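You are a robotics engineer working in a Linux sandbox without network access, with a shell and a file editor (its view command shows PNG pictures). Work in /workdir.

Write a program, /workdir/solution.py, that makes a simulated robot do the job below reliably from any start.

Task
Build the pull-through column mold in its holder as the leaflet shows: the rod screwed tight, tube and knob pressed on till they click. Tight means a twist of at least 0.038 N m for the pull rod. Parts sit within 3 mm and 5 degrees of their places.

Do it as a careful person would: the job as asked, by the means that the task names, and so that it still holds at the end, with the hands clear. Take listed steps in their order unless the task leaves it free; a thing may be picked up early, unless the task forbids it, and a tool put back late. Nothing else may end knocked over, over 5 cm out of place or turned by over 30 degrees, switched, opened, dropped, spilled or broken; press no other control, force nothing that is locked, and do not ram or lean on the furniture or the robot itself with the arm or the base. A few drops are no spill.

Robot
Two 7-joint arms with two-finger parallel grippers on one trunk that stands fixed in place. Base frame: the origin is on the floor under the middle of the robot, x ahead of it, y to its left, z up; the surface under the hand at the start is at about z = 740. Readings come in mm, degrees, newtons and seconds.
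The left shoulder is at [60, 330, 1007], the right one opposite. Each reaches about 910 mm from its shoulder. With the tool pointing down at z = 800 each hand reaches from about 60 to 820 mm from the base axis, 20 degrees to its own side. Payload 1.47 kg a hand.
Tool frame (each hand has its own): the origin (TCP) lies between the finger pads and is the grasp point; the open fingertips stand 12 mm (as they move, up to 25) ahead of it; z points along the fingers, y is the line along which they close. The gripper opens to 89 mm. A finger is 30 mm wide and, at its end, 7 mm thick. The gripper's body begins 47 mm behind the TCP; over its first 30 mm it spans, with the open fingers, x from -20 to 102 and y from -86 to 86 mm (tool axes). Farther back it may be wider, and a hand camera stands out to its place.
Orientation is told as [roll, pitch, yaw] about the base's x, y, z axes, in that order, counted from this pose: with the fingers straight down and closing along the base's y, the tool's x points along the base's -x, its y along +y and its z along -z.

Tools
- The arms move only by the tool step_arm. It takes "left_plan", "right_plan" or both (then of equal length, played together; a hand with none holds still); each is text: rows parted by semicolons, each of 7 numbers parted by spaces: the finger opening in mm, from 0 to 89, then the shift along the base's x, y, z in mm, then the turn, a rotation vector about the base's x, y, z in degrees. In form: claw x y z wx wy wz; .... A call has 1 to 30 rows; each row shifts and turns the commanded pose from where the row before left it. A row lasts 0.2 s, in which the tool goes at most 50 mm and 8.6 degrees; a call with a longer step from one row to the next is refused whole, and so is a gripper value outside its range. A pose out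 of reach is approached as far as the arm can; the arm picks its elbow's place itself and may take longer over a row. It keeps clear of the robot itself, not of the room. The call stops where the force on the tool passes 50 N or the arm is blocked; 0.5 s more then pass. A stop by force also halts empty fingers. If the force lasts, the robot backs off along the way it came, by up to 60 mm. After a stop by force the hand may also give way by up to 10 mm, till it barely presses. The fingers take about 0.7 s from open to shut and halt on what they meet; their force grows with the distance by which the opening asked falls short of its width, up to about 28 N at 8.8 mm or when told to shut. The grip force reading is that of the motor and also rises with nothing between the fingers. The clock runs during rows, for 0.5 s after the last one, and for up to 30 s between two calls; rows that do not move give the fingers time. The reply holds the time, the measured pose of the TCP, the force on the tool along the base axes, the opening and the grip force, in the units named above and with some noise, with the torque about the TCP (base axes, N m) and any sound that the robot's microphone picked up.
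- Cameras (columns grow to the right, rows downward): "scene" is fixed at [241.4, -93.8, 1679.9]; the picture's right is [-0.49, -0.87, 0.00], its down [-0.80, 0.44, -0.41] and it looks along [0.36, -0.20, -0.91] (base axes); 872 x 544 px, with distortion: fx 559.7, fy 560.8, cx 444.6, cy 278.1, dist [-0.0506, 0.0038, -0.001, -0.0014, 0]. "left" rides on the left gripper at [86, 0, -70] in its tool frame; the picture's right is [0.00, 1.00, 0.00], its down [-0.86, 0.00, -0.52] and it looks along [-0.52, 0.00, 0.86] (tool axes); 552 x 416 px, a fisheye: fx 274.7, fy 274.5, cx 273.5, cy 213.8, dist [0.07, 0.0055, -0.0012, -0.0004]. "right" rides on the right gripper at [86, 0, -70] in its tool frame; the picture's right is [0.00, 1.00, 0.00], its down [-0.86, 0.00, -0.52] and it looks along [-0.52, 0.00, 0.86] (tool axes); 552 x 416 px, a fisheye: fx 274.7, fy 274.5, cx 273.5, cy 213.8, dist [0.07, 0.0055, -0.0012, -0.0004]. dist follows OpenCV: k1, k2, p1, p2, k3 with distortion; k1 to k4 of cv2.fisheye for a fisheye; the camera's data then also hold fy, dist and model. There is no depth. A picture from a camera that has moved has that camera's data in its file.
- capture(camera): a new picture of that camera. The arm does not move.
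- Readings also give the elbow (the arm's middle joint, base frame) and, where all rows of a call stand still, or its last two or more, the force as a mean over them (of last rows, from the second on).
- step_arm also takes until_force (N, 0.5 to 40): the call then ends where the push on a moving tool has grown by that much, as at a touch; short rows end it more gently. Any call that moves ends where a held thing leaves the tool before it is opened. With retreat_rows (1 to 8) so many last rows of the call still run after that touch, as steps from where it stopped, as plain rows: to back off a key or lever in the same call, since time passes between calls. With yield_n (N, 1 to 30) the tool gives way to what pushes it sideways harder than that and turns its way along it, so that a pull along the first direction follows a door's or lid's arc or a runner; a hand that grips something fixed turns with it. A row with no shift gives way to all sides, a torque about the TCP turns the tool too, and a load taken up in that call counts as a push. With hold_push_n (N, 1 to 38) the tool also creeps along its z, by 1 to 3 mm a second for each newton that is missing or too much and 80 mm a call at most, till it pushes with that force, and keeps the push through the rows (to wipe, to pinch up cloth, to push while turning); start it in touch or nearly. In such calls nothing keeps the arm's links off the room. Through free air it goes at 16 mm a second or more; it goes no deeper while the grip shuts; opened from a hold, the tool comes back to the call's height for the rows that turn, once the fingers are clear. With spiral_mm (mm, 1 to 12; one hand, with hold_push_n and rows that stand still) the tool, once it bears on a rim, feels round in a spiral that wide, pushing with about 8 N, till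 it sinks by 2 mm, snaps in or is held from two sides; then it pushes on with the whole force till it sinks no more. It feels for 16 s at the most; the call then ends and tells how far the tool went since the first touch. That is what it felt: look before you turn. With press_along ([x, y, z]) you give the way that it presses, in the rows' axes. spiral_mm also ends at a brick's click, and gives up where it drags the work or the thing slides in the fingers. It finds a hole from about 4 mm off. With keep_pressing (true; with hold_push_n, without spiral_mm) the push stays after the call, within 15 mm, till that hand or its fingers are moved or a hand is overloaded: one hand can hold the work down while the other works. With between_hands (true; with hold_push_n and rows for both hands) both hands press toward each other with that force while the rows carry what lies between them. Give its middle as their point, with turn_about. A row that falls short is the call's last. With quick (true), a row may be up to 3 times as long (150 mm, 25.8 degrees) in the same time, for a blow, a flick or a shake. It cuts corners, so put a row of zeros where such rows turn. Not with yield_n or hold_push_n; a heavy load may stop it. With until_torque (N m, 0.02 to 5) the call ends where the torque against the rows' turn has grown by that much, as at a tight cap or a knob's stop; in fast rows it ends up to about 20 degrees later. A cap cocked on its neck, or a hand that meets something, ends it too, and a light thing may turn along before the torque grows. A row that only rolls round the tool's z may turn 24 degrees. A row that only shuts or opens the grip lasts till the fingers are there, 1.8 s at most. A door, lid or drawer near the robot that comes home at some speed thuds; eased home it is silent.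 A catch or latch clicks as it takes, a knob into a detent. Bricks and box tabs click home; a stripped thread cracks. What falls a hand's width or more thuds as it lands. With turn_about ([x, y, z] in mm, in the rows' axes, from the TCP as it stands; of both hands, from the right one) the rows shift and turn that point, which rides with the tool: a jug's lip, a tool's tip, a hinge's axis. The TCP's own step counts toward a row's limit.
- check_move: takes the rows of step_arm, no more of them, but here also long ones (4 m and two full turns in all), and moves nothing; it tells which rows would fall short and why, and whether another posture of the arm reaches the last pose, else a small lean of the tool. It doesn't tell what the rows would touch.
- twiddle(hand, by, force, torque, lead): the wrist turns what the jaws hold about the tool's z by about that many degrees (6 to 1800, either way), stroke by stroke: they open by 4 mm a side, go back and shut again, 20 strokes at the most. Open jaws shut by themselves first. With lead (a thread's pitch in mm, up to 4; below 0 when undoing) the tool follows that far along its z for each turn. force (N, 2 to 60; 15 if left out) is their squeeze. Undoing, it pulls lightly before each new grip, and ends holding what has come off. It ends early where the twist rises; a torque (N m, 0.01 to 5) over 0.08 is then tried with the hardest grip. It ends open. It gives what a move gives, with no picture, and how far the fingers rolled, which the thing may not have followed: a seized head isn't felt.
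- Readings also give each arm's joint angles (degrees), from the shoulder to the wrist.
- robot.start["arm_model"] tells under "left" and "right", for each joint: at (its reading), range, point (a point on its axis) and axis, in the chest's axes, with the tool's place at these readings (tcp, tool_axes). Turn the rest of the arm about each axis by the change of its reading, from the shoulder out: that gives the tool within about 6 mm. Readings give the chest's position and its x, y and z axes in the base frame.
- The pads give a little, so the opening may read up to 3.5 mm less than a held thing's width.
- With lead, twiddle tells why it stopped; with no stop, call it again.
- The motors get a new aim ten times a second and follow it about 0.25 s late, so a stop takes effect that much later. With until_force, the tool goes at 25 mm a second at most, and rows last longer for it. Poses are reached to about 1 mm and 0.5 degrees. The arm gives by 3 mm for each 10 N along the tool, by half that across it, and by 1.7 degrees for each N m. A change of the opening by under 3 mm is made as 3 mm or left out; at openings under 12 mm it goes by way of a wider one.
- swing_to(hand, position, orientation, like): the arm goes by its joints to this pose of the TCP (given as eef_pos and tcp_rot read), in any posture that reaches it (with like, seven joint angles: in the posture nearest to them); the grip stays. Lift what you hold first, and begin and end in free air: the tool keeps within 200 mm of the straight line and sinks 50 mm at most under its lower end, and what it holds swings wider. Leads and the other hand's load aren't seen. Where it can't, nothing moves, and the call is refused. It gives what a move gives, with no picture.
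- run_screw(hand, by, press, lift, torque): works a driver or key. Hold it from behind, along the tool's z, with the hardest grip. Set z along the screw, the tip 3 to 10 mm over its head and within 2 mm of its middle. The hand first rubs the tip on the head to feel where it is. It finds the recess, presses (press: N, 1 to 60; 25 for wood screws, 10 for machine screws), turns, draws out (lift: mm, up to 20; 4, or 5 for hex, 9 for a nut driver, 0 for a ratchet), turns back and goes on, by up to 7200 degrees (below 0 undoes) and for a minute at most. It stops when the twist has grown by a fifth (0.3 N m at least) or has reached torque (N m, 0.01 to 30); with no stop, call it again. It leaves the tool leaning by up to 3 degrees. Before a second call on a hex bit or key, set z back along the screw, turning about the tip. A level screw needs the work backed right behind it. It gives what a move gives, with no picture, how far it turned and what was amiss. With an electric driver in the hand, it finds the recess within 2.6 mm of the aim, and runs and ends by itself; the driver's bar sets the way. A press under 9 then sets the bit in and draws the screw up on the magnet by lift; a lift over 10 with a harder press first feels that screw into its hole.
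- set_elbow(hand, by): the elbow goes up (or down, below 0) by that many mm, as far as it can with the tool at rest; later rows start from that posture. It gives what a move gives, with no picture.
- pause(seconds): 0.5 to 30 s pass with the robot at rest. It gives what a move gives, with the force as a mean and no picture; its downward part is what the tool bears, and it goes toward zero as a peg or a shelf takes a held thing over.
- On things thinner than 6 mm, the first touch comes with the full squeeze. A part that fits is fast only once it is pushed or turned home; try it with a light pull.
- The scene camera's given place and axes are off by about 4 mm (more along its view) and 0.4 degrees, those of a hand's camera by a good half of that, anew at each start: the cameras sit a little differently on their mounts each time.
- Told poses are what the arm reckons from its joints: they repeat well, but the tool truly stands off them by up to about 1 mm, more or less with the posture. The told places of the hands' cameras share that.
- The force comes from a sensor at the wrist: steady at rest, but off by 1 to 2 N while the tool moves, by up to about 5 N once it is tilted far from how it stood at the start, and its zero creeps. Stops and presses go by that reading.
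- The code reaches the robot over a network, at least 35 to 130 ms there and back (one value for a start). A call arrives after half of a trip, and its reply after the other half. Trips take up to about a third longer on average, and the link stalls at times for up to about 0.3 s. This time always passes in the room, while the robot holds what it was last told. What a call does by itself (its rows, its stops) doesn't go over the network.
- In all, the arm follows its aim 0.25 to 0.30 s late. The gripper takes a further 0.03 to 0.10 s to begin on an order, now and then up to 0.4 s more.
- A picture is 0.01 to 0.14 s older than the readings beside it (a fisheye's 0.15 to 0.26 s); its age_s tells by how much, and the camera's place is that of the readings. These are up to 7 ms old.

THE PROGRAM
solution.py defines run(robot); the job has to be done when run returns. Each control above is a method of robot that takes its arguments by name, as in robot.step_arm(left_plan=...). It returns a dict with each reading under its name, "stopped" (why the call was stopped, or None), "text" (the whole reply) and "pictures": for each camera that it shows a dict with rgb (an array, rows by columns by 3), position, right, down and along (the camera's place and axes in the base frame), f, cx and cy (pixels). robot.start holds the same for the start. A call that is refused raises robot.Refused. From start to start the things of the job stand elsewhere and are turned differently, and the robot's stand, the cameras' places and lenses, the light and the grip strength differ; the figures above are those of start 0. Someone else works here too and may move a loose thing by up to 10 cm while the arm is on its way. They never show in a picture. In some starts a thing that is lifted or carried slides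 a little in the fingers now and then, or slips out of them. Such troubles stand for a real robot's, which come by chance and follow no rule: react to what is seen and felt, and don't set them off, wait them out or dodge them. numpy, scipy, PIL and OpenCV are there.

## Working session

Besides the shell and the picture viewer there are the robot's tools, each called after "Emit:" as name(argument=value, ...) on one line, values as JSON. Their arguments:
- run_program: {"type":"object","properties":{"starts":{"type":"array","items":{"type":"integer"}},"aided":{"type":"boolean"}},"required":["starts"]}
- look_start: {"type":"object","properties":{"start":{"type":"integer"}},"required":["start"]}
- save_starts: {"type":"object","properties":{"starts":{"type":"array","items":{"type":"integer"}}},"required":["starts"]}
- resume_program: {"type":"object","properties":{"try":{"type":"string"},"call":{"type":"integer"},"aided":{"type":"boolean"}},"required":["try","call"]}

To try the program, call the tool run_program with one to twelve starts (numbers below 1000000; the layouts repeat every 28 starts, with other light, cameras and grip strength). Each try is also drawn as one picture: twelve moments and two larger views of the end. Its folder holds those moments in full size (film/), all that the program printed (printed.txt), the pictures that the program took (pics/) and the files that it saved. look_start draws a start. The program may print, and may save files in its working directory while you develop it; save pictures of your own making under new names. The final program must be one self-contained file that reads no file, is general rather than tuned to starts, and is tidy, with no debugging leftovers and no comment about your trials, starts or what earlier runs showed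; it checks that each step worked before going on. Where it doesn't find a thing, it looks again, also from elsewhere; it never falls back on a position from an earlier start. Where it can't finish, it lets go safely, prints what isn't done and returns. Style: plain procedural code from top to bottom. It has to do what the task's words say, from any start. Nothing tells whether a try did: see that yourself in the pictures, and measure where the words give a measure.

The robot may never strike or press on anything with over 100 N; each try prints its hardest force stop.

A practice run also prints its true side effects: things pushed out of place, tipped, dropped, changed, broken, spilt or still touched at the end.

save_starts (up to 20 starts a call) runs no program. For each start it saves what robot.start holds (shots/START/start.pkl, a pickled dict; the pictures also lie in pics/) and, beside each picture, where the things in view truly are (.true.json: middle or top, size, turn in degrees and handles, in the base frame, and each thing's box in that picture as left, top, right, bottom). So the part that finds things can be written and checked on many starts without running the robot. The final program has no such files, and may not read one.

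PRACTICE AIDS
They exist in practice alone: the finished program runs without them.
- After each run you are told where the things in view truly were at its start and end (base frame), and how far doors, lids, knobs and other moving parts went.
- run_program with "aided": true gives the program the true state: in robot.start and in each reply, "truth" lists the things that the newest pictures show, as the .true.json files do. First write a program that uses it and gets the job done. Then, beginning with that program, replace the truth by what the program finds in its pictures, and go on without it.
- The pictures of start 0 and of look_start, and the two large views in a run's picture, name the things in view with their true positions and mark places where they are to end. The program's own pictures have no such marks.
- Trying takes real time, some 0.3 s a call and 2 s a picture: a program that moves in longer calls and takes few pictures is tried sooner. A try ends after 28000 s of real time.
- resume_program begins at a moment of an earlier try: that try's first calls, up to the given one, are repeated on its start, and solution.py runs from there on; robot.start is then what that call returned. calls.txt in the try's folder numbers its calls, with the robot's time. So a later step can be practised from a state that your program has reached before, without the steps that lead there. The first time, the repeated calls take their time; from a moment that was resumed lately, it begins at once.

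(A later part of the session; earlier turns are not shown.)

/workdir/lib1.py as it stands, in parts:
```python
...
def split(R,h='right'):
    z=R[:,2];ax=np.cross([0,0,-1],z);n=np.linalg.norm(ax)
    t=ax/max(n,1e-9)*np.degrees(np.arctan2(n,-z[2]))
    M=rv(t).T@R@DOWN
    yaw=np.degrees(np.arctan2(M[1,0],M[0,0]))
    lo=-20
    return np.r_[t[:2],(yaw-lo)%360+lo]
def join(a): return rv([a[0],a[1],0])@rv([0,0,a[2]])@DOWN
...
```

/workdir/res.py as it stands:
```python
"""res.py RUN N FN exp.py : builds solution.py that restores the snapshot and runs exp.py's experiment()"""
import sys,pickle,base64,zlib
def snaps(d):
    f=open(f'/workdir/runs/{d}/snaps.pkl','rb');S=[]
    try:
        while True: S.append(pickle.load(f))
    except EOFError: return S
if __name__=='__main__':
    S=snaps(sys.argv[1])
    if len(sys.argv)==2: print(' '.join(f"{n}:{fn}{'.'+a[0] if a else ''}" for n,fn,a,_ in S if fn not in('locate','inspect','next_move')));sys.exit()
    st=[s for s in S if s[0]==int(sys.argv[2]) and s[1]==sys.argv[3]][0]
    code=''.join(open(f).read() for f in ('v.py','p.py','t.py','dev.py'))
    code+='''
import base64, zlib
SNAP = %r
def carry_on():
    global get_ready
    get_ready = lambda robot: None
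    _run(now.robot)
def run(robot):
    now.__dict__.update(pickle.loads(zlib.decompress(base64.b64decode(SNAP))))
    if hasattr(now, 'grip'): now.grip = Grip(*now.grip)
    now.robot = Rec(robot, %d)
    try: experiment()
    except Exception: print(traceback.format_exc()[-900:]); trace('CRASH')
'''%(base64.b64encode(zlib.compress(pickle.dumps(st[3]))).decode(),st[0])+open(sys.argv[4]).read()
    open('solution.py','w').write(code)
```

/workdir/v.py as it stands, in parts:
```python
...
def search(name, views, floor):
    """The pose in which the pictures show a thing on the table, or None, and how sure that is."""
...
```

```bash
cd /workdir && cat p.py
```

```text
# ---------------------------------------------------------------- planning

SHOULDER = np.array([60.0, -330, 1007])
REST = {"left": [380, 380, 1100], "right": [420, -450, 1080]}
WIDE = 89
STAND_OFF = 65
# What a pose of the hand costs even with all the room it wants.
LEAST_COST = 0.37

# The ways to grip each part: its width there, the opening that holds it and the one that is then read (cup and
# cone are soft), and some spots, the best first: a height on its axis, and how far the fingers reach beyond that.
Grip = collections.namedtuple("Grip", "width asked held spots")
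GRIPS = {
    "cup": [Grip(57.4, 48, 49.5, [(19, 7), (19, 4), (19, 1), (9, 5)])],
    "screen": [Grip(15, 0, 14.6, [(15, 7), (15, 5), (15, 2)]), Grip(42.2, 0, 42.2, [(2, 4)])],
    "rod": [Grip(8, 0, 8, [(135, 18), (125, 8), (125, 2)])],
    "tube": [Grip(50, 0, 50, [(72, 15), (72, 8), (88, 8), (55, 12)])],
    "lid": [Grip(50, 0, 50.3, [(11, 9), (11, 7), (11, 4), (11, 0)])],
    "cone": [Grip(51.4, 47, 50, [(39, 15), (39, 8), (39, 4), (30, 5), (30, 0)])],
    "knob": [Grip(23.7, 0, 23.7, [(12, 9), (12, 6), (12, 2), (8, -2)])],
}
# The tilts at which a part is let go on the table, so that it comes to rest no worse than it lay.
PARKED = {"cup": [0, 90], "screen": [0, 45, 128], "rod": [90], "tube": [90], "lid": [0, 90], "cone": [0, 62, 90],
          "knob": [0, 90]}

# The rims that each part passes on its way in, from the top down: the thing that bears the rim, the rim's height
# on that thing, how far the part then still sinks, and how much of that may be left for it to count as past.
Rim = collections.namedtuple("Rim", "base height depth past")
RIMS = {
    "cup": [Rim("holder", 20, 10, 4)],
    "screen": [Rim("cup", 9, 4, 1.6)],
    "rod": [Rim("screen", 20, 4, 1.6)],
    "tube": [Rim("cup", 25, 15, 7)],
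    "lid": [Rim("tube", 100, 6, 4.3)],
    "cone": [Rim("rod", 145, 55, 22), Rim("lid", 16, 14, 7)],
    "knob": [Rim("rod", 155, 9, 3.6)],
}
# How far a part sinks beyond that when it is screwed or pressed home.
HOME = {"rod": 6, "tube": 1, "knob": 1}

# A move of a part: how it is held, and the part's pose, the tool's and the opening where it is taken and put down.
Plan = collections.namedtuple("Plan", "name grip hold start take opening goal put release")


def hand_pose(place, yaw=180, tilt=(0, 0)):
    """The tool's pose with the fingers down, turned by a yaw and then tilted about the base's x and y."""
    return frame(place, (*tilt, 0)) @ frame(turn=(0, 0, yaw)) @ DOWN


def raised(pose, height):
    return frame(height * UP) @ pose


def backed(tool, distance=STAND_OFF):
    """A tool pose drawn back along the fingers."""
    return tool @ frame(-distance * UP)


def yaw_of(pose):
    return np.degrees(np.arctan2(pose[1, 0] - pose[0, 1], pose[0, 0] + pose[1, 1]))


def bearing(tool):
    """The direction in which a tool pose lies from the right shoulder."""
    return np.degrees(np.arctan2(*(tool[:3, 3] - SHOULDER)[1::-1]))


def numbers_of(tool):
    """A tool pose as its place, its yaw within the wrist's range and its tilt."""
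    tilt = unit(np.cross(tool[:3, 2], UP)) * tilt_of(tool @ DOWN)
    return np.r_[tool[:3, 3], (yaw_of(tool @ DOWN) - bearing(tool)) % 360 + bearing(tool), tilt[:2]]


def path_through(tools, step, turn=7):
    """Tool poses that lead from the first of some through the others, in even steps."""
    path = [tools[0]]
    for start, end in itertools.pairwise(map(numbers_of, tools)):
        count = int(max(norm((end - start)[:3]) / step, norm((end - start)[3:]) / turn)) + 1
        path += [hand_pose(row[:3], row[3], row[4:]) for row in np.linspace(start, end, count + 1)[1:]]
    return path


def strain(tool):
    """How near a tool pose lies to a limit of the right arm: under 1 if it is safely within reach."""
    ahead = tool[:3, 2]
    forearm = flange = backed(tool, 246.6)[:3, 3] - SHOULDER
    for _ in range(3):
        outward = unit(forearm - forearm @ ahead * ahead)
        wrist = flange - 76.3 * outward
        line, length = unit(wrist), norm(wrist)
        droop = np.arccos(min((length ** 2 + 351.1 ** 2 - 297.7 ** 2) / (2 * length * 351.1), 1)) + np.radians(12.75)
        forearm = np.cos(droop) * line - np.sin(droop) * unit(UP - line[2] * line)
    cosines = forearm @ ahead, unit(np.cross(forearm, ahead)) @ unit(np.cross(UP, line)), outward @ tool[:3, 0]
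    bend, swivel, roll = np.degrees(np.arccos(np.clip(cosines, -1, 1)))
    twist = abs(numbers_of(tool)[3] - bearing(tool) - 180)
    return max((length - 520) / 120, (48 - bend) / 30, swivel / 155, roll / 160, twist / 140,
               (350 - norm(wrist[:2])) / 150, (260 - wrist[0]) / 150, tilt_of(tool @ DOWN) / 70)


def obstacles(*ignored):
    """Points on everything that stands on the table, but for some things."""
    return np.r_[now.clutter, surfaces(name for name in now.poses if name not in ignored)]


def clearance(boxes, pose, points):
    """The least distance, up to 20 mm, from boxes in a pose's frame to some points."""
    points = apply(inv(pose), points)
    points = points[((points > boxes.min((0, 1)) - 20) & (points < boxes.max((0, 1)) + 20)).all(1)]
    return norm(np.maximum(np.maximum(boxes[:, :1] - points, points - boxes[:, 1:]), 0), axis=2).min(initial=20)


def headroom(boxes, pose):
    """How high boxes in a pose's frame stay over the table."""
    return apply(pose, box_corners(boxes))[..., 2].min() - now.table


def seat_pose(name, rim=None):
    """Where a part comes to lie, upright under the last of its rims or under another one."""
    base, height, depth, _ = rim or RIMS[name][-1]
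    return frame(apply(now.poses[base], height * UP) - depth * UP, (0, 0, yaw_of(now.poses[base])))


def top_of_column():
    return max(apply(now.poses[name], MODEL[name]["corners"])[:, 2].max() for name in ["holder", *now.built])


def best_hand(name, grip, hold, poses, lift, loose, fixed):
    """The best way to apply a grip to a part in one of some poses: cost, tool pose, opening and the part's pose.

    The hold is the tool's pose in the part's frame, up to the part's symmetry.  The hand keeps well away from
    loose points, may come close to fixed ones, and can lift the part that far.
    """
    width, _, held, _ = grip
    options = []
    for pose, turn in itertools.product(poses, range(0, 360, 15 if name in ROUND else 90)):
        tool = pose @ frame(turn=(0, 0, turn)) @ hold
        if tool[2, 2] < -0.3 and headroom(hand_boxes(held), tool) > 1.5 and strain(tool) < 1:
            worst = max(strain(tool), strain(backed(tool)), strain(raised(tool, lift)))
            if worst < 1:
                options.append((worst ** 4 + abs(numbers_of(tool)[3] - 180) / 600, tool, pose))
    best = (np.inf, None, None, None)
    for cost, tool, pose in sorted(options, key=lambda option: option[0]):
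        if cost + LEAST_COST >= best[0]:
            break
        own = np.r_[fixed, apply(pose, MODEL[name]["surface"])]
        if clearance(hand_boxes(held + 3), tool, fixed) < 1:
            continue
        for play in (14, 7):
            swept = hand_boxes(width + play) - [STAND_OFF * UP, 0 * UP]
            if clearance(swept, tool, own) > 1.2:
                hand = np.r_[swept, hand_boxes(held), hand_boxes(WIDE) - STAND_OFF * UP]
                room = min(clearance(hand, tool, loose), 15)
                total = cost + 4 / max(room, 0.01) + 1.5 / play
                if room > 1.5 and total < best[0]:
                    best = (total, tool, width + play, pose)
    return best


def holds_for(name):
    """All ways to hold a part, the best first: cost, grip and the tool's pose in the part's frame.

    Those with the part aside take it with a corner of the pads.
    """
    holds = []
    for kind, grip in enumerate(GRIPS[name]):
        spots = [(height, depth, 0) for height, depth in grip.spots]
        spots += [(grip.spots[0][0], depth, side * (15.5 - depth)) for depth in (5, 2.5, 1.5) for side in (-1, 1)]
        for (rank, (height, depth, aside)), pitch in itertools.product(enumerate(spots), range(-165, 181, 15)):
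            if depth > 0 or abs(abs(pitch) - 90) > 20:
                hold = frame(height * UP, (0, pitch, 0)) @ DOWN @ frame((aside, 0, depth - fingertip(grip.held)))
                cost = 3 * kind + 0.25 * rank + abs(aside) / 5 + (pitch / 50) ** 2 + abs(pitch) / 60
                holds.append((cost, grip, hold))
    return sorted(holds, key=lambda option: option[0])


def plan_move(name, goals, lift, ignored=()):
    """The best way to take a part to one of some poses, or None."""
    pose, fixed = now.poses[name], ["holder", *now.built]
    starts = [pose, flipped(name, pose)] if name in EITHER_WAY_UP else [pose]
    loose, fixed = obstacles(name, *fixed, *ignored), surfaces(fixed)
    best, plan = np.inf, None
    for cost, grip, hold in holds_for(name):
        if cost + 2 * LEAST_COST < best:
            take_cost, take, opening, start = best_hand(name, grip, hold, starts, 45, loose, fixed)
            if cost + take_cost + LEAST_COST < best:
                put_cost, put, release, goal = best_hand(name, grip, hold, goals, lift, loose, fixed)
                if cost + take_cost + put_cost < best:
                    best = cost + take_cost + put_cost
                    plan = Plan(name, grip, hold, start, take, opening, goal, put, release)
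    trace("plan", name, best, plan and (numbers_of(plan.take), plan.opening, numbers_of(plan.put), plan.release, plan.hold[:3, 3]))
    return plan


def parking_places(name):
    """Some open places on the table that the hand reaches with ease, the best first."""
    floor = now.open_floor.copy()
    taken = surfaces(set(now.poses) - {name})
    floor[np.clip(np.searchsorted(FLOOR_X, taken[:, 0]), 0, len(FLOOR_X) - 1),
          np.clip(np.searchsorted(FLOOR_Y, taken[:, 1]), 0, len(FLOOR_Y) - 1)] = False
    cells = grid(FLOOR_X, FLOOR_Y)
    room = np.minimum(4 * ndimage.distance_transform_edt(floor).ravel(), 110)
    worth = room - np.abs(norm(cells - SHOULDER[:2], axis=1) - 500) / 3 - np.abs(cells[:, 1] - SHOULDER[1]) / 10
    places = []
    for _ in range(3):
        places.append(cells[worth.argmax()])
        worth[norm(cells - places[-1], axis=1) < 80] = -np.inf
    return places


def parking_moves(name, tilts):
    """Ways to set a part down in the open at one of some tilts, the best first."""
    for tilt, place in itertools.product(tilts, parking_places(name)):
        goals = [resting(name, tilt, yaw, place) for yaw in range(0, 360 if tilt else 1, 45)]
        while plan := plan_move(name, goals, 45):
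            yield plan
            goals = [goal for goal in goals if goal is not plan.goal]


def next_move(name):
    """The move that brings a part to its seat, or else one that turns it over or clears the way; and which it is."""
    seat = seat_pose(name)
    lift = top_of_column() + 25 - seat[2, 3]
    plan = plan_move(name, [seat], lift)
    if plan:
        return plan, True
    ends = np.array([middle_of(name, now.poses[name]), seat[:3, 3]])[:, :2]
    beside = [other for other in ORDER if other in now.poses and other not in (name, *now.built)
              and norm(ends - middle_of(other, now.poses[other])[:2], axis=1).min() < 170]
    for part in (name, *beside):
        if part == name or plan_move(name, [seat], lift, [part]):
            for plan in parking_moves(part, PARKED[part]):
                before, now.poses[part] = now.poses[part], plan.goal
                helps = plan_move(name, [seat], lift)
                now.poses[part] = before
                if helps:
                    return plan, False
    for part in (name, *beside):
        pose = now.poses[part]
        for plan in parking_moves(part, sorted({*PARKED[part], *RESTS[part]})):
            if tilt_of(plan.goal) < tilt_of(pose) - 30 or norm(middle_of(part, plan.goal) - middle_of(part, pose)) > 50:
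                return plan, False
    raise Mishap(f"no grip reaches the {name}")


def route(goal):
    """Two tool poses by way of which the hand and its load get to a goal, as directly as leaves room."""
    points = obstacles(now.load)

    def room(tool):
        shapes = [(hand_boxes(now.opening), tool)]
        if now.load:
            middle, half = MODEL[now.load]["middle"], MODEL[now.load]["half"]
            shapes.append((np.array([[middle - half, middle + half]]), tool @ now.held))
        return min(min(clearance(boxes, pose, points), headroom(boxes, pose)) for boxes, pose in shapes)

    wanted = min(15, room(now.aim), room(goal)) - 1
    options = []
    for rise, pull, upright in sorted(itertools.product((0, 30, 70, 120, 180, 250), (0, 50, 110), (0, 1)), key=sum):
        height = max(now.aim[2, 3], goal[2, 3], min(max(now.aim[2, 3], goal[2, 3]) + rise, 1080))
        vias = [hand_pose((*(end[:2] + pull * unit(SHOULDER[:2] - end[:2])), height), end[3], (1 - upright) * end[4:])
                for end in map(numbers_of, (now.aim, goal))]
        path = path_through([now.aim, *vias, goal], 25)[1:]
        options.append((min(min(room(tool), wanted + 200 * (1.05 - strain(tool))) for tool in path), vias))
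        if options[-1][0] >= wanted:
            break
    trace("route", rise, pull, upright, wanted, options[-1][0])
    return max(options, key=lambda option: option[0])[1]
```

```bash
cd /workdir && cat n2.py && for s in 56 61 62; do echo == $s; python n2.py 032_start$s 36 44; done
```

```text
from rep import *
d=sys.argv[1];R=records(d)
for n in range(int(sys.argv[2]),int(sys.argv[3])+1):
    k,kw,r=R[n]
    rows=kw.get('right_plan','');tot=np.array([list(map(float,x.split())) for x in rows.split(';')]).sum(0)[1:] if rows else ''
    print(n,k,len(rows.split(';')),fmt(tot),kw.get('until_force',''),'t',r.get('time_s'),r.get('right_eef_pos'),r.get('right_contact_force'),r.get('right_opening'),r.get('right_grip_force'),(r.get('stopped') or '')[:100])
== 56
36 step_arm 1 [0.00 0.00 0.00 0.00 0.00 0.00]  t 72.8 [465.1, -239.9, 839.6] [-0.1, 0.4, 0.0] 70.7 0.1 
37 step_arm 1 [-0.12 0.37 -10.20 0.02 -0.11 -0.08]  t 73.6 [464.4, -239.5, 829.7] [0.2, 0.0, -0.2] 70.7 0.1 
38 step_arm 12 [0.04 0.04 -55.07 0.00 -0.02 -0.02] 4 t 76.6 [464.5, -238.8, 773.9] [0.3, 0.2, 0.0] 70.7 0.0 
39 step_arm 5 [0.00 0.00 0.00 0.00 0.00 0.00]  t 79.4 [465.0, -239.4, 775.4] [-1.2, -0.3, 4.2] 44.0 15.9 stopped in row 5 (right hand): the held thing left the tool; the commanded pose is now the measured 
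40 step_arm 1 [0.00 0.00 0.00 0.00 0.00 0.00]  t 80.5 [464.7, -239.4, 774.4] [0.0, 0.0, -0.1] 71.2 0.1 
41 step_arm 7 [-0.08 -0.21 65.00 0.00 0.00 0.00]  t 82.5 [464.1, -240.0, 839.5] [-0.1, 0.2, 0.1] 71.2 0.0 
42 step_arm 1 [0.00 0.00 0.00 0.00 0.00 0.00]  t 83.7 [464.2, -240.0, 839.6] [-0.2, 0.3, -0.1] 88.7 0.0 
43 step_arm 12 [-44.71 -210.29 239.83 -0.20 0.04 20.30]  t 86.7 [419.7, -450.4, 1079.5] [0.2, 0.0, 0.3] 88.7 0.0 
44 swing_to 1   t 88.0 [420.5, -450.3, 1080.0] [0.3, -0.1, 0.0] 88.7 0.0 
== 61
36 step_arm 1 [0.00 0.00 0.00 0.00 0.00 0.00]  t 73.8 [436.0, -175.9, 839.5] [-0.1, -0.1, 0.2] 70.9 0.1 
37 step_arm 1 [-0.14 0.10 -10.32 0.07 0.05 0.04]  t 74.7 [436.2, -175.6, 829.1] [-0.1, -0.1, -0.1] 70.9 0.0 
38 step_arm 11 [-0.12 -0.15 -54.89 0.03 0.03 0.02] 4 t 77.5 [435.6, -175.3, 774.0] [0.0, -0.1, 0.2] 70.9 0.2 
39 step_arm 5 [0.00 0.00 0.00 0.00 0.00 0.00]  t 80.2 [435.6, -176.1, 774.1] [0.4, -0.7, 0.3] 50.8 11.1 
40 step_arm 10 [0.00 0.00 45.00 0.00 0.00 0.00] 15 t 81.7 [436.0, -175.8, 797.4] [0.1, -0.1, -0.2] 47.6 0.0 stopped in row 6 (right hand): the held thing left the tool; the commanded pose is now the measured 
41 step_arm 1 [0.00 0.00 0.00 0.00 0.00 0.00]  t 82.9 [436.1, -175.8, 797.2] [0.0, -0.1, -0.2] 88.8 0.1 
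42 step_arm 15 [-16.00 -274.20 282.60 0.00 0.00 36.70]  t 86.6 [419.2, -450.5, 1079.7] [0.2, -0.3, 0.0] 88.8 0.0 
43 swing_to 1   t 87.8 [420.0, -450.2, 1080.0] [0.3, 0.2, 0.0] 88.8 0.1 
44 step_arm 5 [60.00 -109.80 -39.74 0.12 -14.90 -0.18]  t 89.6 [479.4, -559.7, 1040.1] [0.1, -0.2, 0.3] 88.8 0.0 
== 62
36 step_arm 1 [0.10 -0.18 -10.27 0.14 -0.18 -0.22]  t 74.1 [671.7, -442.5, 829.7] [0.4, -0.2, 0.0] 70.9 0.0 
37 step_arm 12 [-0.01 0.11 -55.08 -0.06 0.05 0.01] 4 t 77.2 [670.9, -442.9, 773.7] [0.2, 0.0, -0.1] 70.9 0.1 
38 step_arm 5 [0.00 0.00 0.00 0.00 0.00 0.00]  t 79.8 [671.0, -442.2, 773.3] [0.0, -0.1, -0.2] 48.4 5.6 stopped in row 5 (right hand): the held thing left the tool; the commanded pose is now the measured 
39 step_arm 10 [0.00 0.00 45.00 0.00 0.00 0.00] 15 t 80.9 [670.7, -442.5, 786.6] [0.5, 0.2, -0.5] 48.4 7.0 stopped in row 3 (right hand): the held thing left the tool; the commanded pose is now the measured 
40 step_arm 4 [0.00 0.00 31.86 0.00 0.00 0.00]  t 82.0 [671.0, -442.2, 804.3] [0.6, -0.1, 0.2] 47.6 0.1 stopped in row 3 (right hand): the held thing left the tool; the commanded pose is now the measured 
41 step_arm 1 [0.00 0.00 0.00 0.00 0.00 0.00]  t 83.3 [671.0, -442.3, 804.4] [0.4, 0.0, 0.1] 88.8 0.1 
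42 step_arm 14 [-251.00 -7.80 275.70 -0.23 -0.04 29.90]  t 86.8 [419.9, -450.0, 1079.5] [0.5, 0.0, -0.2] 88.8 0.1 
43 swing_to 1   t 88.0 [419.6, -449.8, 1080.2] [0.4, 0.0, -0.1] 88.8 0.1 
44 step_arm 7 [10.40 -60.20 -40.34 -3.30 -14.79 24.72]  t 90.0 [430.4, -510.8, 1040.4] [0.2, -0.5, 0.0] 88.8 0.0 
```

```bash
cd /workdir && ls runs | tail -50 && cat rep.py && cat summ.py && for d in runs/03[0-2]_start*; do echo "== $d"; grep -a -n "gripped cup\|MISHAP\|^.*load cup" $d/log.txt | cut -c1-170 | head -14; done
```

```text
027_start25
027_start26
028_start18
028_start19
028_start22
028_start23
028_start27
028_start28
029_start19
029_start23
029_start29
029_start30
029_start31
029_start32
029_start33
029_start4
030_start29
030_start34
030_start35
030_start36
030_start37
030_start38
030_start39
030_start40
030_start41
030_start42
031_start43
031_start44
031_start45
031_start46
031_start47
031_start48
031_start49
031_start50
031_start51
031_start52
031_start53
031_start54
032_start55
032_start56
032_start57
032_start58
032_start59
032_start60
032_start61
032_start62
032_start63
032_start64
032_start65
032_start66
"""offline access to a recorded run: state(run, n) restores what the program knew"""
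from off import *
def records(d):
    R=[];f=open(f'/workdir/runs/{d}'+'/rec.pkl','rb')
    try:
        while True: R.append(pickle.load(f))
    except EOFError: return R
class End(BaseException): pass
class Fake:
    class Refused(Exception): pass
    def __init__(s,R,upto): s.R=R;s.start=R[0][2];s.n=0;s.upto=upto
    def __getattr__(s,k):
        def call(**kw):
            if s.n>=min(s.upto,len(s.R)-1): raise End('end')
            if s.R[s.n+1][0]!=k: raise End(f'diverged at {s.n+1}: {k} vs {s.R[s.n+1][0]}')
            s.n+=1;return s.R[s.n][2]
        return call
def replay(d,upto=10**6):
    try: run(Fake(records(d),upto))
    except End as e: print(e)
def view_at(R,n):
    note(R[n-1][2]);v=dict(R[n][2]['pictures']['right'],tool=now.tool,opening=now.opening);develop(v);return v
def zoom(v,poses,name,half=None):
    c=silhouette(v,name,poses[name]);return overlay(v,poses,c=(c.max(0)+c.min(0))/2,half=half or np.ptp(c,axis=0).max()*.65+10,others=poses)
def detail(v,name,pose,c,half,others={},size=600):
    z=size/2/half;M=np.array([[z,0,size/2-z*c[0]],[0,z,size/2-z*c[1]]]);im=cv2.warpAffine(bright(v),M,(size,size),flags=cv2.INTER_CUBIC)
    P=to_camera(v)@pose;pt,al=edges_in_view(v,name,P,{k:w for k,w in others.items() if k!=name})
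    if len(pt):
        f,ac,cl,ln=match_edges(v,apply(P,pt),al@P[:3,:3].T,1.5)
        for u,g,a,k in zip(project(v,apply(P,pt)),f,ac,cl):
            cv2.circle(im,tuple(np.round((M[:,:2]@u+M[:,2])*16).astype(int)),20,(0,255,0) if k>.5 and abs((u-g)@a)<.9 else (0,0,255) if k>.5 else (255,0,0),-1,cv2.LINE_AA,4)
    return im
from res import snaps
def restore(d,n,fn=None):
    st=[s for s in snaps(d) if s[0]==n and fn in (None,s[1])][0][3]
    now.__dict__.update(pickle.loads(pickle.dumps(st)))
    if hasattr(now,'grip'): now.grip=Grip(*now.grip)
def caps(R,a,b):
    n0=R[0][1].get('n',0);return [n for n in range(a,b+1) if 0<n-n0<len(R) and R[n-n0][0]=='capture']
def view_at(R,n):
    n-=R[0][1].get('n',0);note(R[n-1][2]);v=dict(R[n][2]['pictures']['right'],tool=now.tool,opening=now.opening);develop(v);return v

def truth_at(R,n):
    n-=R[0][1].get('n',0);T={}
    for k in range(max(n-18,0),n+1):
        t=R[k][2].get('truth')
        for x in (t['things'] if isinstance(t,dict) else t or []): T[x['name']]=x
    return T
def stock(d,n,R=None):
    R=R or records(d);restore(d,n,'take_stock');C=caps(R,1,n);C=C if len(C)==9 else C[-6:]
    return [view_at(R,c) for c in C],truth_at(R,n)
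def crop(v,p,half=60,size=400):
    c=pixels(v,np.array(p,float));z=size/2/half
    return cv2.warpAffine(bright(v),np.array([[z,0,size/2-z*c[0]],[0,z,size/2-z*c[1]]]),(size,size),flags=cv2.INTER_CUBIC)
import sys,glob,re
for d in sorted(glob.glob(f'/workdir/runs/{sys.argv[1]}*'),key=lambda d:int(d.split('start')[1])):
    L=[l.rstrip().split(' ',2) for l in open(d+'/log.txt')];out=[];k_=0;f=''
    for l in L:
        n,k=l[:2];r=l[2] if len(l)>2 else ''
        if k=='feel': k_+=1
        elif k=='press': f=re.findall(r'\[(.*?)\]',r)[1].split()[2][:-3]
        elif k=='seated': out.append(r.split()[0]+':%d/%.1f'%(k_,float(r.split()[1])));k_=0
        elif k=='MISHAP': out.append(f'<<{n} {r}>>') if 'slipped' not in r else out.append(f'<<{n} slip>>')
        elif k=='STOP' and 'twist at' not in r and 'left the tool' not in r: out.append(f'<{n} STOP {r[:90]}>')
        elif k=='HEARD': out.append('*'+r+f);f=''
        elif k in('bump','CRASH','DROP'): out.append(f'<{n} {k} {r}>')
        elif k=='load':
            v=[list(map(float,x.split())) for x in re.findall(r'\[(.*?)\]',r)]
            if max(map(abs,v[0]))>1.5 or max(map(abs,v[1]))>1.5 or float(r.split()[-1])<.4: out.append(f'<{n} load {r}>')
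    print(d.split('_')[-1],L[-1][0],' '.join(out))
== runs/030_start29
27:39 gripped cup 50.50 13.50 [-0.10 0.10 -0.70] [0.27 -0.08 -0.46]
29:40 MISHAP the cup has slipped from the fingers
49:69 gripped cup 49.70 6.00 [0.30 -0.20 3.30] [-1.02 -0.31 1.85]
52:73 load cup [0.62 0.16 0.57] [-0.06 -0.08 0.07] 0.59
59:84 load cup [-0.31 0.11 0.13] [-0.00 -0.09 0.04] 0.68
== runs/030_start34
26:41 gripped cup 49.10 4.80 [0.20 0.10 2.10] [1.10 0.17 1.28]
29:45 load cup [0.36 0.10 0.43] [0.03 -0.15 -0.02] 0.52
33:50 load cup [0.16 0.04 -0.00] [0.02 -0.21 0.02] 0.51
171:279 MISHAP the fingers did not close on the knob
== runs/030_start35
26:39 gripped cup 49.50 5.00 [0.20 0.10 1.80] [-0.23 0.57 0.57]
29:43 load cup [-0.21 -0.32 0.58] [0.07 -0.02 -0.02] 0.51
33:48 load cup [-0.18 -0.16 0.16] [0.01 -0.07 0.02] 0.58
== runs/030_start36
26:39 gripped cup 50.00 3.90 [0.00 0.40 2.00] [-5.02 -0.02 2.28]
29:43 load cup [-0.60 0.03 0.67] [-0.02 -0.01 0.08] 0.75
34:50 load cup [-0.03 -0.00 0.04] [-0.01 -0.02 0.02] 0.72
201:322 MISHAP the knob has slipped from the fingers
355:582 MISHAP the knob does not go into its seat
== runs/030_start37
27:41 gripped cup 49.10 4.00 [-0.10 -0.10 1.70] [-0.82 0.37 0.92]
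30:45 load cup [0.77 -0.18 0.75] [-0.00 -0.00 0.01] 0.60
37:56 load cup [-0.13 -0.08 -0.04] [-0.03 -0.03 0.02] 0.64
125:201 MISHAP the fingers met something on their way to the lid
== runs/030_start38
36:39 gripped cup 49.60 5.60 [-1.00 -0.10 2.80] [0.61 0.54 0.74]
39:43 load cup [0.18 -0.33 0.32] [0.02 -0.11 0.03] 0.52
43:48 load cup [0.04 -0.11 -0.01] [0.04 -0.11 0.04] 0.50
166:253 MISHAP the fingers did not close on the knob
== runs/030_start39
26:35 MISHAP the cup is no longer where it was
46:62 gripped cup 49.30 4.70 [0.00 -0.50 1.50] [0.14 0.16 0.67]
49:66 load cup [-1.18 -0.14 0.45] [0.01 -0.02 0.02] 0.63
56:77 load cup [-0.15 -0.05 0.12] [-0.02 -0.14 0.02] 0.69
177:279 MISHAP the knob is no longer where it was
192:303 MISHAP the knob is no longer where it was
211:333 MISHAP the knob has slipped from the fingers
== runs/030_start40
27:39 gripped cup 52.00 11.40 [0.00 0.00 0.00] [4.12 -0.59 1.57]
30:43 load cup [-1.00 0.38 8.03] [-0.07 -3.13 0.08] 0.67
34:48 load cup [0.03 0.08 -0.11] [-0.08 -0.12 0.02] 0.67
140:223 MISHAP the screen does not go into its seat
== runs/030_start41
26:39 gripped cup 49.30 7.70 [0.30 0.40 0.60] [-0.31 -0.50 -0.08]
28:40 MISHAP the cup has slipped from the fingers
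48:68 gripped cup 49.90 5.40 [0.10 0.90 2.70] [-0.48 0.96 1.01]
51:72 load cup [0.11 -0.47 0.38] [-0.01 -0.04 0.11] 0.54
56:79 load cup [-0.09 -0.19 0.10] [-0.07 -0.05 0.05] 0.62
== runs/030_start42
26:39 gripped cup 49.20 5.00 [-0.30 0.30 2.20] [-0.54 0.47 0.62]
29:43 load cup [-0.19 -0.20 0.34] [0.03 -0.05 0.02] 0.57
33:48 load cup [-0.27 -0.14 0.20] [0.01 -0.15 -0.01] 0.62
== runs/031_start43
26:38 gripped cup 50.10 6.00 [0.10 0.00 1.30] [-0.57 0.36 -0.11]
28:39 MISHAP the cup has slipped from the fingers
48:69 gripped cup 48.70 7.00 [0.10 0.00 -0.10] [-0.06 0.11 0.20]
51:73 load cup [-0.16 -0.11 10.38] [-0.06 -0.77 0.01] 0.67
58:84 load cup [-0.20 -0.06 -0.02] [-0.03 -0.00 -0.01] 0.60
== runs/031_start44
26:38 gripped cup 51.60 9.20 [0.00 -0.50 0.10] [-0.45 -0.53 0.17]
29:42 load cup [0.27 0.30 0.66] [0.00 0.01 -0.03] 0.65
33:47 load cup [-0.16 0.11 0.04] [-0.02 -0.11 0.02] 0.70
== runs/031_start45
36:38 gripped cup 48.80 6.80 [0.00 0.00 0.20] [-0.09 -0.46 -0.10]
38:39 MISHAP the cup has slipped from the fingers
69:67 gripped cup 50.00 5.10 [-0.70 0.00 1.80] [-0.03 0.03 0.25]
72:71 load cup [-0.16 0.03 0.19] [-0.00 0.01 0.06] 0.68
76:76 load cup [0.06 -0.03 -0.05] [-0.01 0.02 0.02] 0.65
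== runs/031_start46
25:38 gripped cup 49.70 5.40 [-1.00 -0.20 4.20] [-0.17 0.20 0.81]
28:42 load cup [-0.33 0.02 5.87] [-0.04 -0.24 0.08] 0.60
36:55 load cup [-0.14 -0.04 -0.08] [-0.07 -0.00 0.08] 0.62
== runs/031_start47
25:39 gripped cup 49.20 7.80 [-0.40 -0.30 -0.80] [-0.21 -0.09 -0.19]
28:43 load cup [-0.26 0.01 0.44] [0.02 0.07 -0.01] 0.66
32:48 load cup [-0.03 -0.03 -0.01] [-0.00 -0.02 0.03] 0.69
== runs/031_start48
25:39 gripped cup 49.60 6.70 [-0.90 0.00 3.50] [0.83 0.33 0.86]
28:43 load cup [0.17 -0.09 0.56] [-0.01 -0.07 0.07] 0.54
32:48 load cup [-0.14 -0.10 0.20] [-0.02 -0.14 0.04] 0.57
== runs/031_start49
25:38 gripped cup 50.00 4.30 [-1.00 0.30 3.40] [-0.57 0.55 0.69]
28:42 load cup [0.07 -0.35 0.46] [-0.01 -0.06 0.06] 0.65
32:47 load cup [0.05 -0.05 -0.17] [-0.06 -0.12 0.10] 0.67
117:192 MISHAP the fingers did not close on the lid
== runs/031_start50
25:38 gripped cup 50.00 5.10 [0.40 -0.60 2.00] [-0.14 0.65 1.16]
28:42 load cup [0.06 -0.34 0.30] [-0.03 -0.03 0.08] 0.68
32:47 load cup [0.09 -0.08 -0.08] [-0.05 -0.09 0.05] 0.69
== runs/031_start51
25:38 gripped cup 47.30 5.70 [0.10 0.10 -0.20] [-0.15 0.19 -0.05]
28:42 load cup [1.28 0.56 0.52] [0.04 -0.10 -0.06] 0.44
35:53 load cup [0.17 0.17 -0.21] [0.07 -0.19 -0.04] 0.49
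137:221 MISHAP the tube has not clicked home
175:271 MISHAP the lid is no longer where it was
== runs/031_start52
25:38 gripped cup 49.20 5.00 [-0.30 -0.20 3.50] [-13.64 -0.04 0.68]
28:42 load cup [-0.43 0.13 0.19] [-0.07 0.03 0.06] 0.55
34:51 load cup [-0.27 0.09 -0.06] [0.00 -0.08 -0.02] 0.61
109:63 MISHAP the cone is no longer where it was
185:159 MISHAP the fingers met something on their way to the screen
240:226 MISHAP the tube is no longer where it was
== runs/031_start53
25:38 gripped cup 49.70 5.90 [1.30 0.80 2.80] [-0.46 0.36 1.50]
28:42 load cup [-0.20 -0.16 0.51] [0.01 0.07 0.02] 0.64
32:47 load cup [-0.14 -0.14 0.10] [-0.02 -0.01 0.03] 0.67
41:65 MISHAP the fingers did not close on the screen
== runs/031_start54
25:39 gripped cup 49.90 3.60 [-0.30 -0.10 0.30] [-0.35 0.40 -0.15]
27:40 MISHAP the cup has slipped from the fingers
47:68 gripped cup 49.20 4.60 [-0.20 -0.30 3.10] [0.05 0.15 1.37]
50:72 load cup [-0.18 0.04 0.34] [-0.07 -0.08 0.07] 0.56
55:79 load cup [-0.25 -0.09 0.09] [-0.07 -0.10 0.03] 0.59
== runs/032_start55
25:39 gripped cup 50.00 5.40 [0.30 -0.40 1.60] [-1.00 0.22 0.71]
28:43 load cup [0.21 -0.18 0.47] [0.03 0.02 0.04] 0.62
36:56 load cup [-0.13 -0.06 -0.04] [0.02 0.05 0.03] 0.60
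39:60 load cup [0.15 -0.01 -0.11] [-0.01 -0.02 0.02] 0.60
== runs/032_start56
26:39 gripped cup 44.00 15.90 [-1.20 -0.30 4.20] [-0.66 0.21 0.95]
27:41 MISHAP the fingers did not close on the cup
47:66 MISHAP the cup is no longer where it was
67:94 gripped cup 49.60 4.00 [0.20 0.70 0.70] [-0.38 -0.01 0.37]
69:95 MISHAP the cup has slipped from the fingers
89:123 gripped cup 47.60 6.10 [-0.70 -0.40 3.20] [0.46 0.32 0.93]
92:127 load cup [0.36 0.06 0.48] [0.03 -0.00 -0.05] 0.47
96:132 load cup [0.04 0.13 0.08] [0.02 -0.08 -0.00] 0.47
154:236 MISHAP the tube has slipped from the fingers
== runs/032_start57
26:39 gripped cup 50.00 9.30 [-0.20 -0.40 0.00] [0.36 -0.17 -0.55]
29:43 load cup [0.38 0.11 0.17] [-0.04 -0.08 0.04] 0.58
33:48 load cup [0.01 0.02 0.03] [-0.05 -0.09 -0.00] 0.58
== runs/032_start58
25:38 gripped cup 49.50 5.90 [-1.20 0.20 3.10] [-0.65 0.37 1.21]
28:42 load cup [0.07 -0.28 6.93] [-0.00 0.46 0.01] 0.66
34:51 load cup [-0.09 -0.05 -0.12] [-0.05 -0.12 0.04] 0.64
== runs/032_start59
25:38 gripped cup 47.70 0.00 [0.10 0.20 0.10] [0.16 -0.42 -0.07]
26:40 MISHAP the fingers did not close on the cup
46:68 gripped cup 49.60 5.60 [0.00 0.20 2.70] [0.20 0.04 0.49]
49:72 load cup [-0.46 -0.00 0.24] [-0.03 -0.03 0.04] 0.61
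55:81 load cup [-0.14 0.01 -0.00] [-0.02 -0.06 0.05] 0.67
== runs/032_start60
25:39 gripped cup 48.80 5.50 [-0.70 0.20 3.10] [-0.31 0.50 1.89]
27:40 MISHAP the cup has slipped from the fingers
48:68 gripped cup 49.60 4.80 [0.00 1.20 0.60] [0.38 0.19 -0.61]
51:72 load cup [0.15 -0.14 0.53] [-0.06 -0.04 0.09] 0.63
57:81 load cup [-0.25 -0.09 0.13] [-0.02 -0.13 0.07] 0.66
== runs/032_start61
25:39 gripped cup 50.80 11.10 [0.40 -0.70 0.30] [0.19 0.11 -0.45]
27:40 MISHAP the cup has slipped from the fingers
48:69 MISHAP the fingers met something on their way to the cup
68:97 gripped cup 49.70 5.30 [-0.10 0.30 2.40] [-0.06 0.74 1.67]
71:99 MISHAP the cup has slipped from the fingers
== runs/032_start62
26:38 gripped cup 48.40 5.60 [0.00 -0.10 -0.20] [0.29 0.16 -1.10]
28:39 MISHAP the cup does not come free
30:40 MISHAP the cup has slipped from the fingers
50:68 gripped cup 49.10 4.00 [1.70 -0.40 2.10] [-0.34 0.25 0.92]
53:72 load cup [0.20 0.00 0.51] [-0.03 -0.03 0.04] 0.56
58:79 load cup [-0.13 -0.14 0.04] [-0.04 -0.18 0.02] 0.66
== runs/032_start63
25:39 gripped cup 49.60 5.70 [-0.80 -0.20 3.40] [-0.12 1.05 1.38]
28:43 load cup [0.35 -0.57 0.38] [0.06 -0.05 0.05] 0.51
32:48 load cup [-0.18 -0.22 0.12] [0.01 -0.12 0.03] 0.55
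== runs/032_start64
25:39 gripped cup 48.80 8.00 [-0.70 -0.60 4.00] [-4.18 0.05 1.99]
27:40 MISHAP the cup has slipped from the fingers
47:68 gripped cup 47.70 0.00 [-0.20 -0.50 -0.10] [-4.98 0.03 1.65]
48:70 MISHAP the fingers did not close on the cup
68:98 gripped cup 48.80 5.50 [-1.00 -0.20 4.10] [-0.81 0.03 0.41]
71:102 load cup [0.28 0.15 0.58] [0.02 0.09 -0.03] 0.54
78:113 load cup [-0.49 -0.13 0.22] [-0.00 -0.03 0.00] 0.56
== runs/032_start65
25:38 gripped cup 50.00 6.40 [-1.00 -0.60 3.70] [-0.29 -0.82 1.87]
28:40 MISHAP the cup has slipped from the fingers
48:68 gripped cup 50.00 6.40 [2.10 0.00 2.70] [-0.35 -0.40 1.03]
51:72 load cup [-0.05 0.26 0.62] [-0.01 0.03 -0.02] 0.53
58:83 load cup [-0.01 0.01 0.01] [0.01 0.06 -0.02] 0.48
== runs/032_start66
35:39 gripped cup 49.60 6.30 [-1.20 0.30 3.50] [-0.75 -0.54 0.72]
38:43 load cup [0.19 0.12 0.59] [-0.00 -0.04 -0.03] 0.53
42:48 load cup [-0.14 0.23 0.23] [-0.00 -0.12 -0.02] 0.59
```

```bash
cd /workdir && cat > s1.py <<'EOF'
import glob,re,os
for d in sorted(glob.glob('/workdir/runs/0[123]*_start*')):
    if not os.path.exists(d+'/log.txt'): continue
    L=[l.rstrip() for l in open(d+'/log.txt',errors='ignore')]
    out=[]
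    for i,l in enumerate(L):
        if ' gripped cup' in l:
            v=re.findall(r'-?\d+\.\d+',l)
            nxt=' '.join(L[i+1:i+6])
            prev=L[i-1]
            tag='SLIP' if 'slipped' in nxt else 'NOTCLOSED' if 'did not close' in nxt else ''
            m=re.search(r'load cup \[(.*?)\]',nxt)
            if m and abs(float(m.group(1).split()[2]))>2: tag+=' slid '+m.group(1).split()[2]
            out.append(f"{v[0]}/{v[1]} Fz{v[4]} {'LEFT@close ' if 'left the tool' in prev else ''}{tag}")
    other=sum('slipped' in l and 'cup' not in l for l in L)
    print(d.split('/')[-1],' | '.join(out),'  other slips',other)
EOF
python s1.py; grep -n '"cup": \[' w/*.py | grep -i grip | head
```

```text
019_start0 50.00/5.30 Fz2.40    other slips 0
020_start1 50.10/4.50 Fz2.50    other slips 0
020_start2 50.00/5.10 Fz3.10    other slips 0
020_start3 50.00/5.40 Fz2.30  | 48.00/0.10 Fz0.00 NOTCLOSED | 49.60/5.50 Fz3.10    other slips 0
020_start4 50.00/5.00 Fz2.70    other slips 3
020_start5 49.80/6.80 Fz5.40    other slips 0
020_start6 49.70/4.70 Fz2.40    other slips 0
021_start1 49.60/4.70 Fz2.60    other slips 0
021_start10 49.60/6.00 Fz2.50    other slips 0
021_start11 49.60/4.30 Fz2.60  slid 3.25   other slips 0
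021_start12 49.90/4.50 Fz2.50    other slips 0
021_start13 49.60/4.50 Fz2.80    other slips 0
021_start14 49.70/5.90 Fz3.00    other slips 0
021_start2 50.00/5.20 Fz2.90    other slips 0
021_start3 49.60/6.20 Fz2.00    other slips 3
021_start6 49.70/4.70 Fz2.50    other slips 0
021_start7 50.10/5.00 Fz2.50    other slips 0
021_start8 49.60/4.00 Fz3.80    other slips 0
021_start9 50.10/4.60 Fz2.50    other slips 0
022_start6    other slips 0
023_start6    other slips 0
024_start0 50.00/5.50 Fz3.00 SLIP | 50.00/5.40 Fz1.70    other slips 2
024_start1 49.60/4.50 Fz2.80 SLIP | 50.10/4.50 Fz3.00    other slips 2
024_start2 50.00/5.10 Fz2.70 SLIP   other slips 0
024_start5 49.80/6.30 Fz3.40 SLIP | 49.80/5.80 Fz2.90    other slips 2
024_start6 49.70/4.90 Fz1.80 SLIP   other slips 0
024_start7 50.10/5.50 Fz2.90 SLIP | 49.70/4.80 Fz0.10  slid 2.45   other slips 2
025_start5    other slips 0
026_start0 48.10/0.10 Fz0.20 NOTCLOSED | 50.30/5.30 Fz3.60 SLIP | 50.00/5.60 Fz3.20    other slips 2
026_start1 49.60/4.00 Fz2.80 SLIP   other slips 4
026_start2 50.00/5.00 Fz2.90 SLIP | 49.60/5.10 Fz2.20    other slips 6
026_start5 49.80/6.50 Fz2.80 SLIP | 49.80/5.90 Fz3.00    other slips 6
026_start6 49.70/4.70 Fz1.90 SLIP | 49.70/4.40 Fz2.40    other slips 6
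026_start7 50.10/5.30 Fz2.20 SLIP   other slips 6
027_start15 49.70/5.90 Fz2.80    other slips 0
027_start16 50.00/5.20 Fz2.80    other slips 0
027_start17 49.70/4.10 Fz3.00    other slips 0
027_start18 49.90/4.80 Fz5.10    other slips 0
027_start19 49.60/3.90 Fz2.70    other slips 0
027_start20 50.20/5.40 Fz3.10    other slips 0
027_start21 49.60/4.50 Fz3.40    other slips 0
027_start22 49.50/5.80 Fz3.40    other slips 0
027_start23 49.50/4.80 Fz2.80    other slips 0
027_start24 49.50/5.90 Fz2.80    other slips 0
027_start25 49.90/4.80 Fz2.80    other slips 1
027_start26 50.30/5.20 Fz3.10    other slips 2
028_start18 49.90/4.60 Fz2.90    other slips 1
028_start19 49.60/4.40 Fz3.50    other slips 4
028_start22 49.90/5.40 Fz2.60    other slips 1
028_start23 49.50/4.20 Fz3.00    other slips 2
028_start27 49.10/5.00 Fz6.60    other slips 0
028_start28 49.30/7.10 Fz2.70    other slips 0
029_start19 49.60/4.30 Fz4.00 SLIP | 49.60/4.00 Fz2.80    other slips 0
029_start23 49.50/4.10 Fz2.90    other slips 0
029_start29 45.60/19.70 Fz5.60 NOTCLOSED | 48.10/0.00 Fz-0.10 NOTCLOSED | 47.50/17.80 Fz3.60 SLIP | 49.10/5.80 Fz3.10    other slips 0
029_start30 50.00/4.70 Fz4.20    other slips 0
029_start31 50.00/4.40 Fz2.70    other slips 0
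029_start32 49.70/6.20 Fz3.10    other slips 0
029_start33 50.40/5.20 Fz4.20    other slips 1
029_start4 50.00/5.10 Fz2.80    other slips 0
030_start29 50.50/13.50 Fz-0.70 LEFT@close SLIP | 49.70/6.00 Fz3.30    other slips 0
030_start34 49.10/4.80 Fz2.10    other slips 0
030_start35 49.50/5.00 Fz1.80    other slips 0
030_start36 50.00/3.90 Fz2.00    other slips 1
030_start37 49.10/4.00 Fz1.70 LEFT@close    other slips 0
030_start38 49.60/5.60 Fz2.80    other slips 0
030_start39 49.30/4.70 Fz1.50    other slips 1
030_start40 52.00/11.40 Fz0.00 LEFT@close  slid 8.03   other slips 0
030_start41 49.30/7.70 Fz0.60 SLIP | 49.90/5.40 Fz2.70    other slips 0
030_start42 49.20/5.00 Fz2.20    other slips 0
031_start43 50.10/6.00 Fz1.30 LEFT@close SLIP | 48.70/7.00 Fz-0.10  slid 10.38   other slips 0
031_start44 51.60/9.20 Fz0.10 LEFT@close    other slips 0
031_start45 48.80/6.80 Fz0.20 LEFT@close SLIP | 50.00/5.10 Fz1.80 LEFT@close    other slips 0
031_start46 49.70/5.40 Fz4.20  slid 5.87   other slips 0
031_start47 49.20/7.80 Fz-0.80    other slips 0
031_start48 49.60/6.70 Fz3.50    other slips 0
031_start49 50.00/4.30 Fz3.40    other slips 0
031_start50 50.00/5.10 Fz2.00    other slips 0
031_start51 47.30/5.70 Fz-0.20    other slips 0
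031_start52 49.20/5.00 Fz3.50    other slips 0
031_start53 49.70/5.90 Fz2.80    other slips 0
031_start54 49.90/3.60 Fz0.30 SLIP | 49.20/4.60 Fz3.10    other slips 0
032_start55 50.00/5.40 Fz1.60    other slips 0
032_start56 44.00/15.90 Fz4.20 LEFT@close NOTCLOSED | 49.60/4.00 Fz0.70 SLIP | 47.60/6.10 Fz3.20    other slips 1
032_start57 50.00/9.30 Fz0.00    other slips 0
032_start58 49.50/5.90 Fz3.10  slid 6.93   other slips 0
032_start59 47.70/0.00 Fz0.10 NOTCLOSED | 49.60/5.60 Fz2.70    other slips 0
032_start60 48.80/5.50 Fz3.10 SLIP | 49.60/4.80 Fz0.60 LEFT@close    other slips 0
032_start61 50.80/11.10 Fz0.30 SLIP | 49.70/5.30 Fz2.40 SLIP   other slips 0
032_start62 48.40/5.60 Fz-0.20 LEFT@close SLIP | 49.10/4.00 Fz2.10    other slips 0
032_start63 49.60/5.70 Fz3.40    other slips 0
032_start64 48.80/8.00 Fz4.00 SLIP | 47.70/0.00 Fz-0.10 NOTCLOSED | 48.80/5.50 Fz4.10    other slips 0
032_start65 50.00/6.40 Fz3.70 SLIP | 50.00/6.40 Fz2.70    other slips 0
032_start66 49.60/6.30 Fz3.50    other slips 0
w/p_c5.py:13:    "cup": [Grip(57.4, 48, 50, [(19, 7), (19, 4), (19, 1), (9, 5)])],
w/p_c6.py:13:    "cup": [Grip(57.4, 48, 49.5, [(19, 7), (19, 4), (19, 1), (9, 5)])],
w/p_c7.py:14:    "cup": [Grip(57.4, 48, 49.5, [(19, 7), (19, 4), (19, 1), (9, 5)])],
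w/sol021.py:505:    "cup": [Grip(57.4, 48, 50, [(19, 7), (19, 4), (19, 1), (9, 5)])],
w/sol_029.py:647:    "cup": [Grip(57.4, 48, 49.5, [(19, 7), (19, 4), (19, 1), (9, 5)])],
w/sol_030.py:647:    "cup": [Grip(57.4, 48, 49.5, [(19, 7), (19, 4), (19, 1), (9, 5)])],
w/sol_031.py:670:    "cup": [Grip(57.4, 48, 49.5, [(19, 7), (19, 4), (19, 1), (9, 5)])],
w/sol_032.py:670:    "cup": [Grip(57.4, 48, 49.5, [(19, 7), (19, 4), (19, 1), (9, 5)])],
```

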